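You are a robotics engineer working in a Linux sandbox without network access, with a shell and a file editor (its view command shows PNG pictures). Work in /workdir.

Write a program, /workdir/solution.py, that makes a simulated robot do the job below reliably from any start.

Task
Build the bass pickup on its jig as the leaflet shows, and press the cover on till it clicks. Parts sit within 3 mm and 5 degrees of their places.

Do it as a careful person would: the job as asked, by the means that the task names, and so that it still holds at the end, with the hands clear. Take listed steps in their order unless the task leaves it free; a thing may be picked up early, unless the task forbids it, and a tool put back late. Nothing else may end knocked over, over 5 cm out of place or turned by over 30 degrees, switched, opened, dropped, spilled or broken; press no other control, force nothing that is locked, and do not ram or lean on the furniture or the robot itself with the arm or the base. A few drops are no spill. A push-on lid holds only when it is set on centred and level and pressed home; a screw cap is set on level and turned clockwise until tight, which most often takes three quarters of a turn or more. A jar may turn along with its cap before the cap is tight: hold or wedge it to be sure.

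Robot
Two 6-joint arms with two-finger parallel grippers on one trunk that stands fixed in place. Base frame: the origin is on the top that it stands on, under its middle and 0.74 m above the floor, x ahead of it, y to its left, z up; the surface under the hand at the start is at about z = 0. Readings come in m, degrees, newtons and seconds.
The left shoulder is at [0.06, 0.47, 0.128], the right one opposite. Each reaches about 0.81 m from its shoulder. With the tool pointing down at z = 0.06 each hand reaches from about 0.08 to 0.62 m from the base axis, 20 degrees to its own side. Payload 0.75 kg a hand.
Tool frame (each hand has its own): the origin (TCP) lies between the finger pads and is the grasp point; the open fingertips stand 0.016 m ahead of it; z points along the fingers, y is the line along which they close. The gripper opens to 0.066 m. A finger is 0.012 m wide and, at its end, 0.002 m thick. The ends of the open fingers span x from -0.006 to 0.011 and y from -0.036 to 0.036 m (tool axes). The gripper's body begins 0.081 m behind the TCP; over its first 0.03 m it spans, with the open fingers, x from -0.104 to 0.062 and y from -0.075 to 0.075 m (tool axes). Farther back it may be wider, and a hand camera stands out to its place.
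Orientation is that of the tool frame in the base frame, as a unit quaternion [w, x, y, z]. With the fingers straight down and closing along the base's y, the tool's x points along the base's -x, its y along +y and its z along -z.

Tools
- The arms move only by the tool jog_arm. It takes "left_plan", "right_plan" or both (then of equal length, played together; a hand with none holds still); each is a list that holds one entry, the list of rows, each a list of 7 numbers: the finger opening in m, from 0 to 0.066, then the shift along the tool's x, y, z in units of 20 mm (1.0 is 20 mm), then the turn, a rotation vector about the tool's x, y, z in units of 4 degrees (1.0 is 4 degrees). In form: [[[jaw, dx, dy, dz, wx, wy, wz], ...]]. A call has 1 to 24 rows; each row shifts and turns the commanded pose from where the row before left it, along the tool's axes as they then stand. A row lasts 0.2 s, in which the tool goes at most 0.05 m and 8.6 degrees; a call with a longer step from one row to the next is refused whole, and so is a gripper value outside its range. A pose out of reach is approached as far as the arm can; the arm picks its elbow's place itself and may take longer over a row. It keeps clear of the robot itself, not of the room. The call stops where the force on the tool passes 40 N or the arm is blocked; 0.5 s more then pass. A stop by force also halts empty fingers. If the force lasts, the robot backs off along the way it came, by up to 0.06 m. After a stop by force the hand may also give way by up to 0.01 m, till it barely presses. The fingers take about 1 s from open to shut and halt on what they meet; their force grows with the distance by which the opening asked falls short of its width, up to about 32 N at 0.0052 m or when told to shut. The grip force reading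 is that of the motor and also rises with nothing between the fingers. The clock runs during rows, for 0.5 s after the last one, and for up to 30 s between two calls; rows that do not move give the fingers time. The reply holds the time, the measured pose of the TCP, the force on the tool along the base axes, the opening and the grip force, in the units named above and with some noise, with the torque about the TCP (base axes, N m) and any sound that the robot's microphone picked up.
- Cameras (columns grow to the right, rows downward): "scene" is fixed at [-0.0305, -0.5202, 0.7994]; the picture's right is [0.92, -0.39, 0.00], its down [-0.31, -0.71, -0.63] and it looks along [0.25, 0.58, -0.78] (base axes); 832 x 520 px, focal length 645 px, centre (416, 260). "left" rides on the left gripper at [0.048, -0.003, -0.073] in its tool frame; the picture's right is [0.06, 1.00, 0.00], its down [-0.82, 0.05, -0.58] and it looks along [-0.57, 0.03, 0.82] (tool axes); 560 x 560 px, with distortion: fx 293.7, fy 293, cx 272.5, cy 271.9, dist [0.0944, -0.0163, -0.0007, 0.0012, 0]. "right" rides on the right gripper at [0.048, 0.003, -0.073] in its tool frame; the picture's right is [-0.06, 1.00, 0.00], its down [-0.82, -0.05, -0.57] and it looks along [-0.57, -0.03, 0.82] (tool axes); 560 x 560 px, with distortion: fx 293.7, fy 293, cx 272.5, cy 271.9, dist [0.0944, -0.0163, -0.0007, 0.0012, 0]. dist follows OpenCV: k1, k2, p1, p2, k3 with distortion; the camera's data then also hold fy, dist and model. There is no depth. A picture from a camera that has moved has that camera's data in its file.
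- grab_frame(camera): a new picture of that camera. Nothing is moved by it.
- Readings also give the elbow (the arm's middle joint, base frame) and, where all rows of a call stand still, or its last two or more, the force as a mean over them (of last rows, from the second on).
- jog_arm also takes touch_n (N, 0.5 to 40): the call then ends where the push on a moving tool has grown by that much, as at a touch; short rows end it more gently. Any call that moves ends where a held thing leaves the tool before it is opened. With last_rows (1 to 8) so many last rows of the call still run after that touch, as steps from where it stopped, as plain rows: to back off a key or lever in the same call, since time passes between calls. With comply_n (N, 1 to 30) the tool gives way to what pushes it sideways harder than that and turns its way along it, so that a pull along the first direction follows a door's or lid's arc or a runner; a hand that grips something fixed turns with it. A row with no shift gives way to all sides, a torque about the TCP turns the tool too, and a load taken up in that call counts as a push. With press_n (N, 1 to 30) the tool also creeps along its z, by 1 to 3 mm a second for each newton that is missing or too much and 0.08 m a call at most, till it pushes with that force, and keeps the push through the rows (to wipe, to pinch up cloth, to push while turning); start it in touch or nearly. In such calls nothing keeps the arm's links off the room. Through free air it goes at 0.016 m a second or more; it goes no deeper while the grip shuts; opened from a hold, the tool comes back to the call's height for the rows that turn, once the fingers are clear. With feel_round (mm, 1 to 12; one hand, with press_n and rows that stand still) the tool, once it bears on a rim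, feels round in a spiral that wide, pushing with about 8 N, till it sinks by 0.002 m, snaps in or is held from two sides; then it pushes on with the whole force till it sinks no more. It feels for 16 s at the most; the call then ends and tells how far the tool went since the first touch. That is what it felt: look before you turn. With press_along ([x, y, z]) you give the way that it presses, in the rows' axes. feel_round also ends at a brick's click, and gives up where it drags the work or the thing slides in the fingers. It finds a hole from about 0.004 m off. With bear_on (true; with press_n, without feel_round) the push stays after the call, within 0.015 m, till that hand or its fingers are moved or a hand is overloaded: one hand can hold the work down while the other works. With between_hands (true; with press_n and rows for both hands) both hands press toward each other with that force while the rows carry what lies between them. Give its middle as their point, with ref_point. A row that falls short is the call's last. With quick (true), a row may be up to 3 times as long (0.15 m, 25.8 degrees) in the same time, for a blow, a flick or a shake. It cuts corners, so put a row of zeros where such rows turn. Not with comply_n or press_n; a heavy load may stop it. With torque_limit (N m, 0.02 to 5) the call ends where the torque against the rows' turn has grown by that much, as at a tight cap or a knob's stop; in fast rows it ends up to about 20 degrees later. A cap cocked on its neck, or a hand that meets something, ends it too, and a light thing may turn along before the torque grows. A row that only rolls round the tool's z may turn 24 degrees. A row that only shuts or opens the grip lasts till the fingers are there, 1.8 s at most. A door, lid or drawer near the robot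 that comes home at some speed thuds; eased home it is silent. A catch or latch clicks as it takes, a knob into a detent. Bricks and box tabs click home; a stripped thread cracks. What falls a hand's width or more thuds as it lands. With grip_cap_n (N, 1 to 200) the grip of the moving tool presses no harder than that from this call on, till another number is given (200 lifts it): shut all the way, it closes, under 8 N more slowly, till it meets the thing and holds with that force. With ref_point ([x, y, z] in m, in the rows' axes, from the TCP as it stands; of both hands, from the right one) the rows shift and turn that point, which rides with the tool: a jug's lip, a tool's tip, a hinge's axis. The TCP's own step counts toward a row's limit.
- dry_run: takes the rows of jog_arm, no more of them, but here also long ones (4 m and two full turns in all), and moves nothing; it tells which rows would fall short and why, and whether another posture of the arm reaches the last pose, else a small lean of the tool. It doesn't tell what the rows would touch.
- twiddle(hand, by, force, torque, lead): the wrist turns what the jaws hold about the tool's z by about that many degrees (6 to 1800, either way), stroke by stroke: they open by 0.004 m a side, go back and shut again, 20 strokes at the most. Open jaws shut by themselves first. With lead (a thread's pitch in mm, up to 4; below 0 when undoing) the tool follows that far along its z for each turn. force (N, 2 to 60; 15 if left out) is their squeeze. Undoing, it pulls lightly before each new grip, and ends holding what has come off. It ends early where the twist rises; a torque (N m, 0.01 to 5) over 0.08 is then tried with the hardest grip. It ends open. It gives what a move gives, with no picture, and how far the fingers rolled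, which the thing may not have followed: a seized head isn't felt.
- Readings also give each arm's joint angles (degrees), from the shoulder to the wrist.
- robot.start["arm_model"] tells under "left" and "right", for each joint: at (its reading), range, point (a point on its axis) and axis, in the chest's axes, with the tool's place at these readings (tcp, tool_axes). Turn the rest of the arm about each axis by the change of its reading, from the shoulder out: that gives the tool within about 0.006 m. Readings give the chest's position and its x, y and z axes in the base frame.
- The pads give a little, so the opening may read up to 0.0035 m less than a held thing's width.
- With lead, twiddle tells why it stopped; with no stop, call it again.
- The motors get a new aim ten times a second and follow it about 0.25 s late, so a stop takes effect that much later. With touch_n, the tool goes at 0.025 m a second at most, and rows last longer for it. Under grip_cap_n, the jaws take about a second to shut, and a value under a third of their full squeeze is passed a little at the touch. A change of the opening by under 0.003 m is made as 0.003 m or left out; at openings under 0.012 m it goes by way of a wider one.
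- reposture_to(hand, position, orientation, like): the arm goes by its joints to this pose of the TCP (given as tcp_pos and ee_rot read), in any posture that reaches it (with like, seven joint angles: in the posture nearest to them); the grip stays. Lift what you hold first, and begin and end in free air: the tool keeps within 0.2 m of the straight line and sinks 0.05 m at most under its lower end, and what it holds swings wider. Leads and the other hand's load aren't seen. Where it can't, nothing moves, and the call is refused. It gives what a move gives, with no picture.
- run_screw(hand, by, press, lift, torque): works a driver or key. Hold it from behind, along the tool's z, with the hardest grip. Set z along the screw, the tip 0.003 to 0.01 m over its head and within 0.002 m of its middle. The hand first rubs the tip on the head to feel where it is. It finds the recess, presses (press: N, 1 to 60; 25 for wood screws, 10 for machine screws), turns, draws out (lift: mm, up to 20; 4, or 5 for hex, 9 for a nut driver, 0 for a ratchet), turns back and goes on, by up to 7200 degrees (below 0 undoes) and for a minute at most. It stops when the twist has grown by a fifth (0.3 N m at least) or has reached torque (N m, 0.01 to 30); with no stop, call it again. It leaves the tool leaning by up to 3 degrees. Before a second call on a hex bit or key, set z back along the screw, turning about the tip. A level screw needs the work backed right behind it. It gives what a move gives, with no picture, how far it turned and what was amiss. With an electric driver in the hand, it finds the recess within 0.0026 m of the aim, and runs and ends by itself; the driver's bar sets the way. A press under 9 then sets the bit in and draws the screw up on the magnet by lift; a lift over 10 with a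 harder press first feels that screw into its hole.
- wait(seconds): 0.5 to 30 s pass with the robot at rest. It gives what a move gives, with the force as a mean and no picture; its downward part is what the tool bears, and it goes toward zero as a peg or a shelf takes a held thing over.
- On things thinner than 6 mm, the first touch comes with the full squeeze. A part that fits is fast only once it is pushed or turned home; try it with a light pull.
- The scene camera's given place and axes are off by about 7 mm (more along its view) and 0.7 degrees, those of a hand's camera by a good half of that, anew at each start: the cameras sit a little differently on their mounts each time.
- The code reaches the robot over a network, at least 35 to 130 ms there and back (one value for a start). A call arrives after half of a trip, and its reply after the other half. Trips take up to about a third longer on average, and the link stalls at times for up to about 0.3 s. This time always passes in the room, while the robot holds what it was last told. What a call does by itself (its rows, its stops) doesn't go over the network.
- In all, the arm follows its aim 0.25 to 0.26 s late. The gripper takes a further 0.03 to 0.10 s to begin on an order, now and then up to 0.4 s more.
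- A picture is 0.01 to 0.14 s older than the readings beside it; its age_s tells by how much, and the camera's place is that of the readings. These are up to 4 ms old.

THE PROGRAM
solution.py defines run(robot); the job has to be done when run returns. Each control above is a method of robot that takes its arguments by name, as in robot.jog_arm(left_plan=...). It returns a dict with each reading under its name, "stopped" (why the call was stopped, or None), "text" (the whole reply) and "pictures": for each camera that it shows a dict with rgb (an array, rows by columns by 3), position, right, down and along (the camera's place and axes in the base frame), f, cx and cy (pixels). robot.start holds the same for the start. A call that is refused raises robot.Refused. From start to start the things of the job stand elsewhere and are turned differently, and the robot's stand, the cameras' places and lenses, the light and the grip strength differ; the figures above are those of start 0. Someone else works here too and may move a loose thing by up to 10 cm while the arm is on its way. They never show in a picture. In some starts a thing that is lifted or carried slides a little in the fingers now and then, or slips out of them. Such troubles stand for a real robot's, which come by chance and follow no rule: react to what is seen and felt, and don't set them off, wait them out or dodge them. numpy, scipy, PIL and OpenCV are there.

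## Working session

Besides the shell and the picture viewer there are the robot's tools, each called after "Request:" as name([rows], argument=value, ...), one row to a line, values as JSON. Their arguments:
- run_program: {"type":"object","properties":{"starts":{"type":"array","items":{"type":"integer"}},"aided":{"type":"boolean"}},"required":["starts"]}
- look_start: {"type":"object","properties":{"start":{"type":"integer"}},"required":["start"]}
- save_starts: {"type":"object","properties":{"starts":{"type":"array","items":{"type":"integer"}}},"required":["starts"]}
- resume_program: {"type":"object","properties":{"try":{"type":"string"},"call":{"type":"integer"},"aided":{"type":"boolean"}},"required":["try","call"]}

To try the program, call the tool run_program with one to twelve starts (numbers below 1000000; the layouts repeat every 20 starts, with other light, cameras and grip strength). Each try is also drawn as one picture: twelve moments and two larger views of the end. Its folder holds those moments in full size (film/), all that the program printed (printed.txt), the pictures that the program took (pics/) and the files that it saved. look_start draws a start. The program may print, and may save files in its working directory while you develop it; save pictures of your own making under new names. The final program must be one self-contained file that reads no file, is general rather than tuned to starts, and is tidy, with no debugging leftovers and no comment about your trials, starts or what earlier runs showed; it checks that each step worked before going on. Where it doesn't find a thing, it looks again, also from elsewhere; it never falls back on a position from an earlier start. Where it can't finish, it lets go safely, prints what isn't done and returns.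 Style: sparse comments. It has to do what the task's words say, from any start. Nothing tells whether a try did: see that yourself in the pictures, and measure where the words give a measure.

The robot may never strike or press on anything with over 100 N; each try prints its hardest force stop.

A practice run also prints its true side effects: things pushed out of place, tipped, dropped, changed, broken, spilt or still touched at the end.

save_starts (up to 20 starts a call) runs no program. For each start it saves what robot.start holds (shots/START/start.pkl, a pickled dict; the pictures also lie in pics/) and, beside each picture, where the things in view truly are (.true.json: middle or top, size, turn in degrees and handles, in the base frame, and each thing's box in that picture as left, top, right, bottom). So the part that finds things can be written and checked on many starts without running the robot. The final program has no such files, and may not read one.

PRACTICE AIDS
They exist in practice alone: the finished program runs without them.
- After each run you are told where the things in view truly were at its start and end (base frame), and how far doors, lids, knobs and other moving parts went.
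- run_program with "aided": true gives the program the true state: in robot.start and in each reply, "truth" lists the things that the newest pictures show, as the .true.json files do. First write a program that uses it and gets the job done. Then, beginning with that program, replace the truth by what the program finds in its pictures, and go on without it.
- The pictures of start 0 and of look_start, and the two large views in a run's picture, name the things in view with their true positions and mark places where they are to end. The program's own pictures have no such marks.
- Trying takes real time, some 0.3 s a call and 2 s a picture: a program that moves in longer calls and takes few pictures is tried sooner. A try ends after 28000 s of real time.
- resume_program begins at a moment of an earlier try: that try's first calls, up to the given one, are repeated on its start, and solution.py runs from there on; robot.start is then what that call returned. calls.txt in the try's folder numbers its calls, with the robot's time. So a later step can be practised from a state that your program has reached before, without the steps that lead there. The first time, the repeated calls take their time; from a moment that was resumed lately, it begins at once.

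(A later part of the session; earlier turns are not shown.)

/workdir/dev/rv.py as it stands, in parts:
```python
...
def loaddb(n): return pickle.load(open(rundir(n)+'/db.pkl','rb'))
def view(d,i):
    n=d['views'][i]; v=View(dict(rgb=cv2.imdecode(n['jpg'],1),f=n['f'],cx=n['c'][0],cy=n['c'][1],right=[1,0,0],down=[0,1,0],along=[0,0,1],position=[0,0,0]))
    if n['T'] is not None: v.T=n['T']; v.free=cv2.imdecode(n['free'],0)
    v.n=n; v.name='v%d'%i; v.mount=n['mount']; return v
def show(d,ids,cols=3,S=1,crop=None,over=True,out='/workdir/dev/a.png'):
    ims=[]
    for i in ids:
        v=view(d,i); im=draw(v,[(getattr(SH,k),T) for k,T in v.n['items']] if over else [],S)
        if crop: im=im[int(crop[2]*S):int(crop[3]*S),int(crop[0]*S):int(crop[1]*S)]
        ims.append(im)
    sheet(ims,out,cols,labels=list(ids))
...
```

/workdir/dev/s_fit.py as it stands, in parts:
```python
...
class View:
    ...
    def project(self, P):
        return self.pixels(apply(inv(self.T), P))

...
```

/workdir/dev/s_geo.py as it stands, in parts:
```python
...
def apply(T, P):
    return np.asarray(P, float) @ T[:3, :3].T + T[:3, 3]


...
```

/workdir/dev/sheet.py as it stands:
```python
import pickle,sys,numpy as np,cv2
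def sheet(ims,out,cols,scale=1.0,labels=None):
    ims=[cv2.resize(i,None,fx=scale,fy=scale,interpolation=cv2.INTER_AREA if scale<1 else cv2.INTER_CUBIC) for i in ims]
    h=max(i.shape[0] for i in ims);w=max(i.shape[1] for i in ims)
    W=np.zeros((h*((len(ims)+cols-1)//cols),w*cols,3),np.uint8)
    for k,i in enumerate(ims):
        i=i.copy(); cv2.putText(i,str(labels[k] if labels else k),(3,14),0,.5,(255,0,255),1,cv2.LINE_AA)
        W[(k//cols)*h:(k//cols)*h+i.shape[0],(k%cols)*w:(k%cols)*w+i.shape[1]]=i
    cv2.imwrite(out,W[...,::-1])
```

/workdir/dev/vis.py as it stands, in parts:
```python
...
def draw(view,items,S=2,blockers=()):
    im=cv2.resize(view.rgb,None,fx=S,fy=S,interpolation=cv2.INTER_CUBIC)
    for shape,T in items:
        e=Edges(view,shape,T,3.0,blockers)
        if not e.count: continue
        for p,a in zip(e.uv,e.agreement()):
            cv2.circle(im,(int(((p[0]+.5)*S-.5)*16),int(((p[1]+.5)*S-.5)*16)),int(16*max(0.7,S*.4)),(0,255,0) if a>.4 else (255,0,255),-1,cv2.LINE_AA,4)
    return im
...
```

```bash
cd /workdir; grep -n "look" runs/018_start0/dbg.txt | sed -n '/ 426.0/,/ 507.0/p' | cut -c1-60; cd dev; python - <<'E'
from rv import *
d=loaddb(18)
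ids=[i for i,v in enumerate(d['views']) if 436<v['t']<505]; print(ids)
show(d,ids,4,2,(160,390,100,400))
print([(round(m['t']),m['width']) for m in d['moves'] if 430<m['t']<500])
E
```

```text
338: 426.0   look left v82 0.79 533 [ 0.16 -0.09 -1.03 -0.07
340: 428.8   look left v83 0.59 213 [ 0.23 -0.09 -0.56 -0.04
345: 438.0   look left v84 0.95 252 [ 0.04  0.16  0.05 -0.07
347: 439.3   look left v85 0.95 233 [-0.07  0.15  0.02 -0.01
355: 443.7   look left v86 0.93 217 [ 0.19  0.27  0.19 -0.08
358: 446.4   look left v87 0.96 221 [-0.09  0.05  0.02 -0.01
373: 458.5   look left v88 0.96 227 [ 0.26 -0.15  0.15 -0.1 
386: 470.0   look left v89 0.96 230 [ 0.13  0.1  -0.01 -0.03
401: 483.3   look left v90 0.95 232 [ 0.24  0.07 -0.01 -0.04
414: 493.9   look left v91 0.95 221 [ 0.2   0.15 -0.07 -0.03
417: 499.3   look left v92 0.94 468 [-0.2  -0.09  0.03 -0.08
421: 507.0   look right v93 0.94 56 [-0.12 -0.46 -0.17 -0.1 
[84, 85, 86, 87, 88, 89, 90, 91, 92]
[(430, 21.2), (431, 21.2), (433, 8.0), (434, 8.0), (438, 8.0), (439, 8.0), (440, 8.0), (442, 8.0), (443, 8.0), (444, 8.0), (446, 8.0), (448, 8.0), (448, 8.0), (449, 8.0), (450, 8.0), (451, 8.0), (452, 8.0), (453, 8.0), (454, 8.0), (455, 8.0), (456, 8.0), (457, 8.0), (458, 8.0), (458, 8.0), (460, 8.0), (460, 8.0), (461, 8.0), (464, 8.0), (465, 8.0), (466, 8.0), (466, 8.0), (468, 8.0), (469, 8.0), (470, 8.0), (471, 8.0), (472, 8.0), (473, 8.0), (473, 8.0), (474, 8.0), (475, 8.0), (477, 8.0), (478, 8.0), (479, 8.0), (480, 8.0), (481, 8.0), (482, 8.0), (483, 8.0), (484, 8.0), (485, 8.0), (486, 8.0), (487, 8.0), (489, 8.0), (490, 8.0), (490, 8.0), (492, 8.0), (492, 8.0), (494, 8.0), (496, 16.0), (498, 16.0), (499, 66.0)]
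```

View /workdir/dev/a.png

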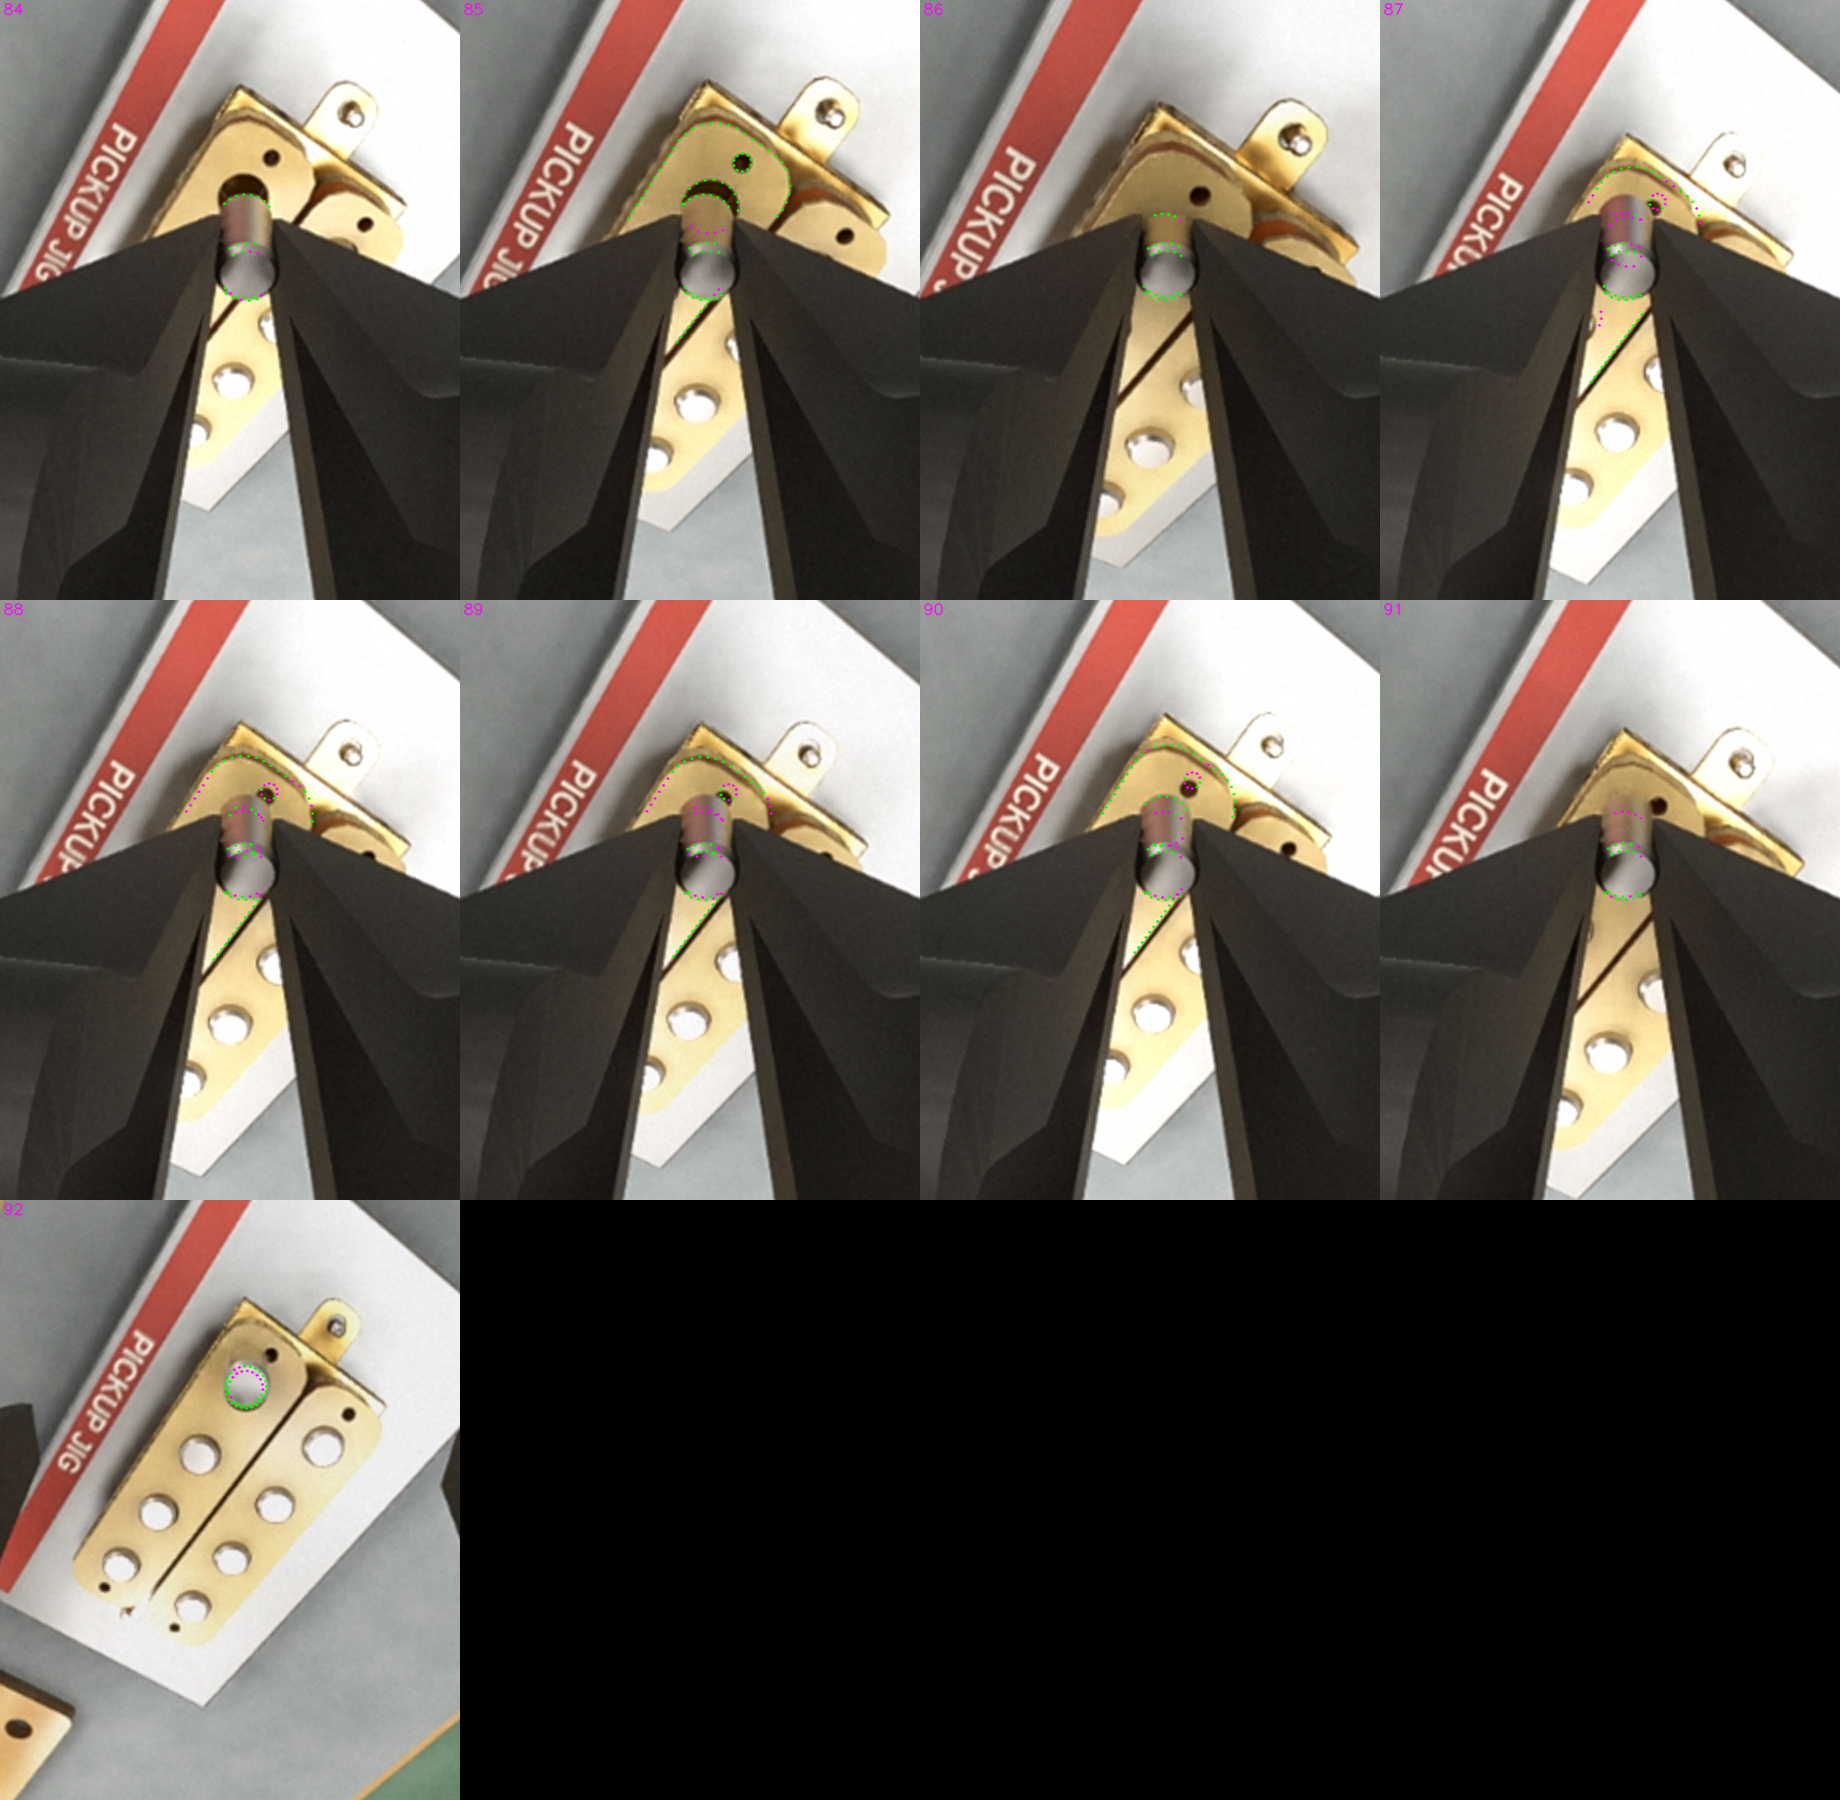

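```bash
cd /workdir/dev; cat > t13.py <<'E'
from rv import *
d=loaddb(sys.argv[1]); ims=[]; lab=[]
want=sys.argv[2]; lo,hi=map(float,sys.argv[3:5]); over=int(sys.argv[5]) if sys.argv[5:] else 0
for i,n in enumerate(d['views']):
    if not lo<n['t']<hi: continue
    for k,T in n['items']:
        if k==want:
            v=view(d,i); c=v.project(apply(T,(0,0,14))); S=4
            if k=='WHOLE_POLE': v.free[:]=255
            im=draw(v,[(getattr(SH,k),T)] if over else [],S); x,y=(int(a*S) for a in c); im=cv2.copyMakeBorder(im,200,200,200,200,0)
            ims.append(im[y+200-150:y+200+150,x+200-120:x+200+120]); lab.append(i)
sheet(ims[:32],'a.png',8,labels=lab[:32])
E
python t13.py 18 WHOLE_POLE 200 445; cp a.png b.png; python t13.py 18 POLE 200 500
```

```text
(no output)
```

View /workdir/dev/b.png

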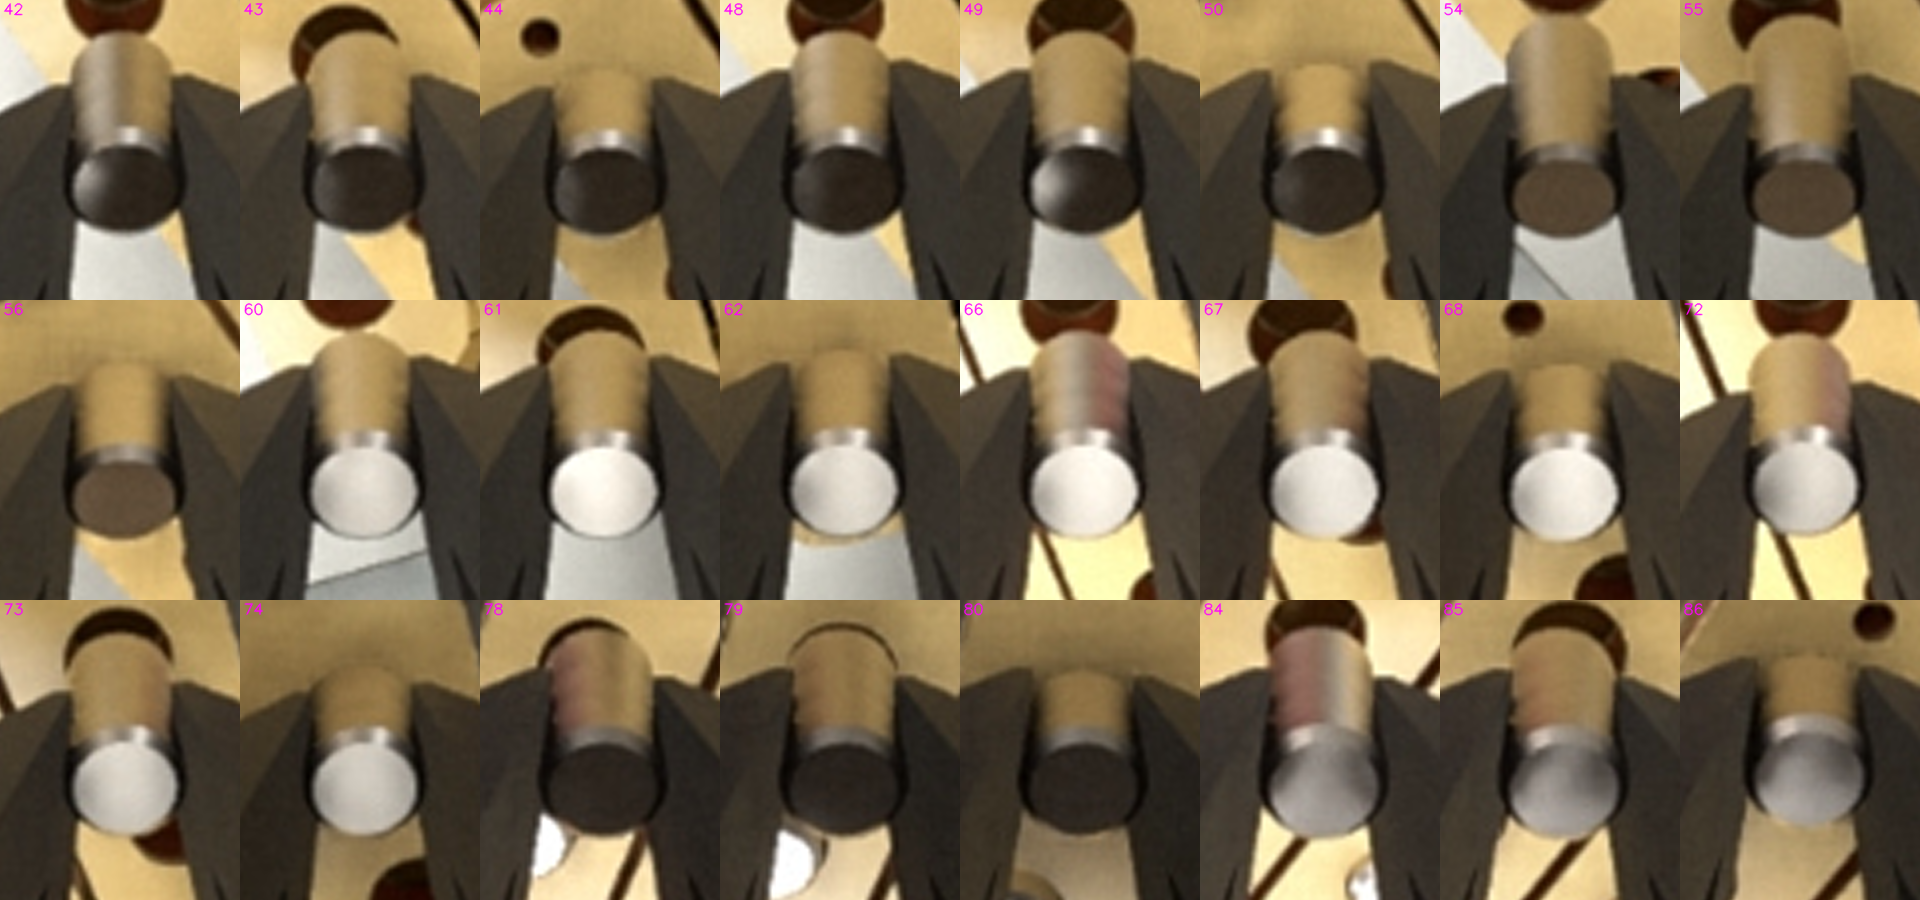

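View /workdir/dev/a.png

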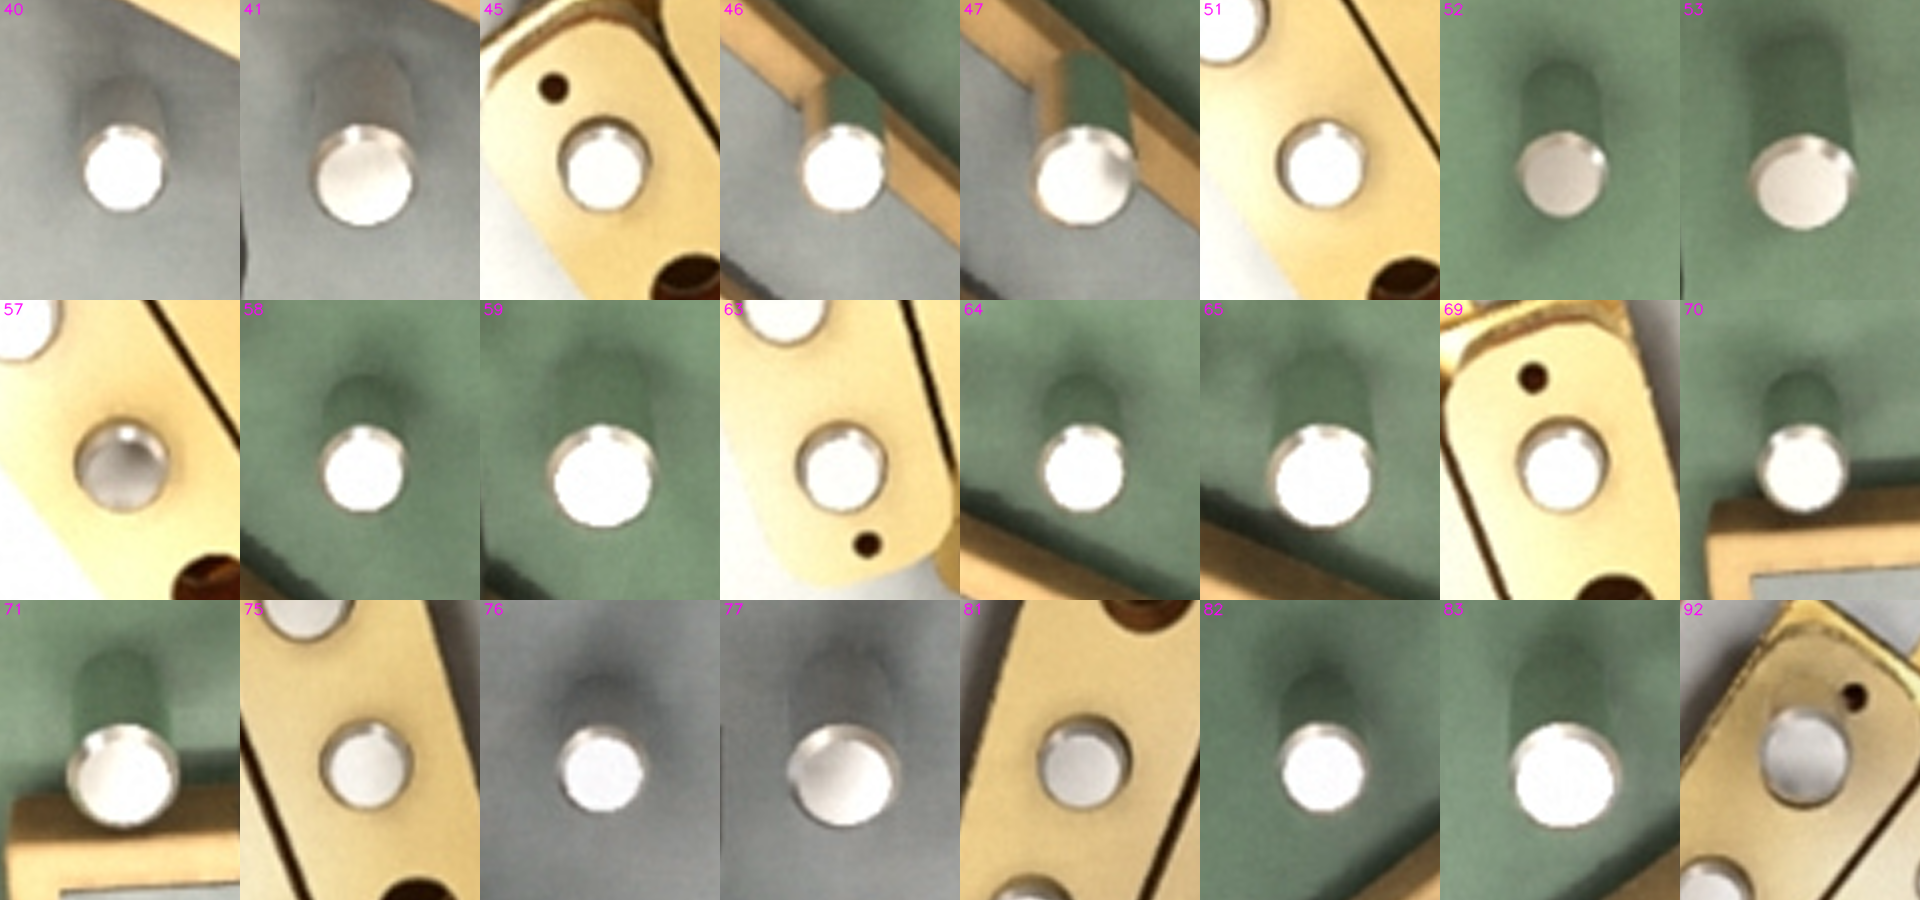

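```bash
cd /workdir/dev; wc -l *.py; cat build.py; cat dbg.py
```

```text
    42 an1.py
    55 ba.py
    37 base0.py
    70 base1.py
    12 build.py
    27 dbg.py
    12 g1.py
    16 g10.py
    10 g2.py
    19 g3.py
    30 g4.py
    20 g5.py
    18 g6.py
    12 g7.py
    58 g8.py
    16 g9.py
    25 kin0.py
    25 lay.py
    13 mont.py
    22 rv.py
   204 s_arm.py
    49 s_cal.py
   181 s_find.py
   197 s_fit.py
    76 s_geo.py
   454 s_job.py
    71 s_kin.py
   259 s_plan.py
   151 s_shapes.py
     9 sheet.py
    52 shp.py
    14 t1.py
     8 t10.py
     5 t11.py
     7 t12.py
    12 t13.py
    14 t2.py
    14 t3.py
    14 t4.py
    19 t5.py
    16 t6.py
    13 t7.py
    40 t8.py
    19 t9.py
    44 v_cal.py
   197 v_fit.py
    54 v_geo.py
    71 v_kin.py
    26 vis.py
    23 x1.py
    62 x2.py
    39 x3.py
    17 x_base.py
  2970 total
import sys,re
final='--final' in sys.argv
files=[a for a in sys.argv[1:] if not a.startswith('--')]
head=[];body=[]
for f in ['s_geo.py']+([] if final else ['dbg.py'])+['s_fit.py','s_shapes.py','s_kin.py','s_cal.py','s_arm.py']+files:
    part=[]
    for l in open('/workdir/dev/'+f).read().split('\n'):
        if re.match(r'from (s_\w+|dbg) import',l): continue
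        if final and l.rstrip().endswith('#DBG'): continue
        part.append(l)
    body.append('\n'.join(part).strip('\n'))
open('/workdir/solution.py','w').write('\n\n\n'.join(body)+'\n')
import numpy as np, cv2, pickle
np.set_printoptions(suppress=True, linewidth=200, precision=2)
DEG = np.array([1, 1, 1, 57.3, 57.3, 57.3])
DB = dict(moves=[], views=[], text=[], t=0.0)
def log(*a):
    s = "%6.1f " % DB["t"] + " ".join("%.2f" % x if isinstance(x, (float, np.floating)) else str(x) for x in a)
    DB["text"].append(s)
    if DB.get("echo"): print(s)
    else:
        with open("dbg.txt", "a") as f: f.write(s + "\n")
def note_move(arm, tag):
    r = arm.reply; DB["t"] = r.get("time", 0)
    DB["moves"].append(dict(side=arm.side, t=DB["t"], q=arm.q.copy(), cmd=arm.command.copy(), synced=arm.synced, tag=tag, width=arm.width, jaw=arm.jaw, force=r.get(arm.side + "_force"), mean=r.get(arm.side + "_mean force")))
    extra = [k for k in r if not k.startswith(("left", "right", "chest")) and k not in ("stopped", "time", "text", "pictures", "truth", "stops so far")]
    if extra: log("   reply:", [(k, r[k]) for k in extra])
def note_picture(arm, view):
    view.name = "v%d" % len(DB["views"])
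    DB["views"].append(dict(side=arm.side, q=arm.q.copy(), width=arm.width, f=view.f, c=view.c, t=DB["t"], mount=arm.mount.copy(), T=None, items=[], jpg=cv2.imencode(".jpg", view.rgb, [1, 97, cv2.IMWRITE_JPEG_SAMPLING_FACTOR, cv2.IMWRITE_JPEG_SAMPLING_FACTOR_444])[1]))
    view.note = DB["views"][-1]
def note_pose(view):
    view.note["T"] = view.T.copy(); view.note["free"] = cv2.imencode(".png", view.free)[1]
def note_item(view, shape, T):
    import sys
    G = sys.modules["s_shapes"].__dict__ if "s_shapes" in sys.modules else globals()
    if hasattr(view, "note"): view.note["items"].append(([k for k, v in G.items() if v is shape and k.isupper()][0], T.copy()))
def dump():
    pickle.dump(DB, open("db.pkl", "wb"))
```

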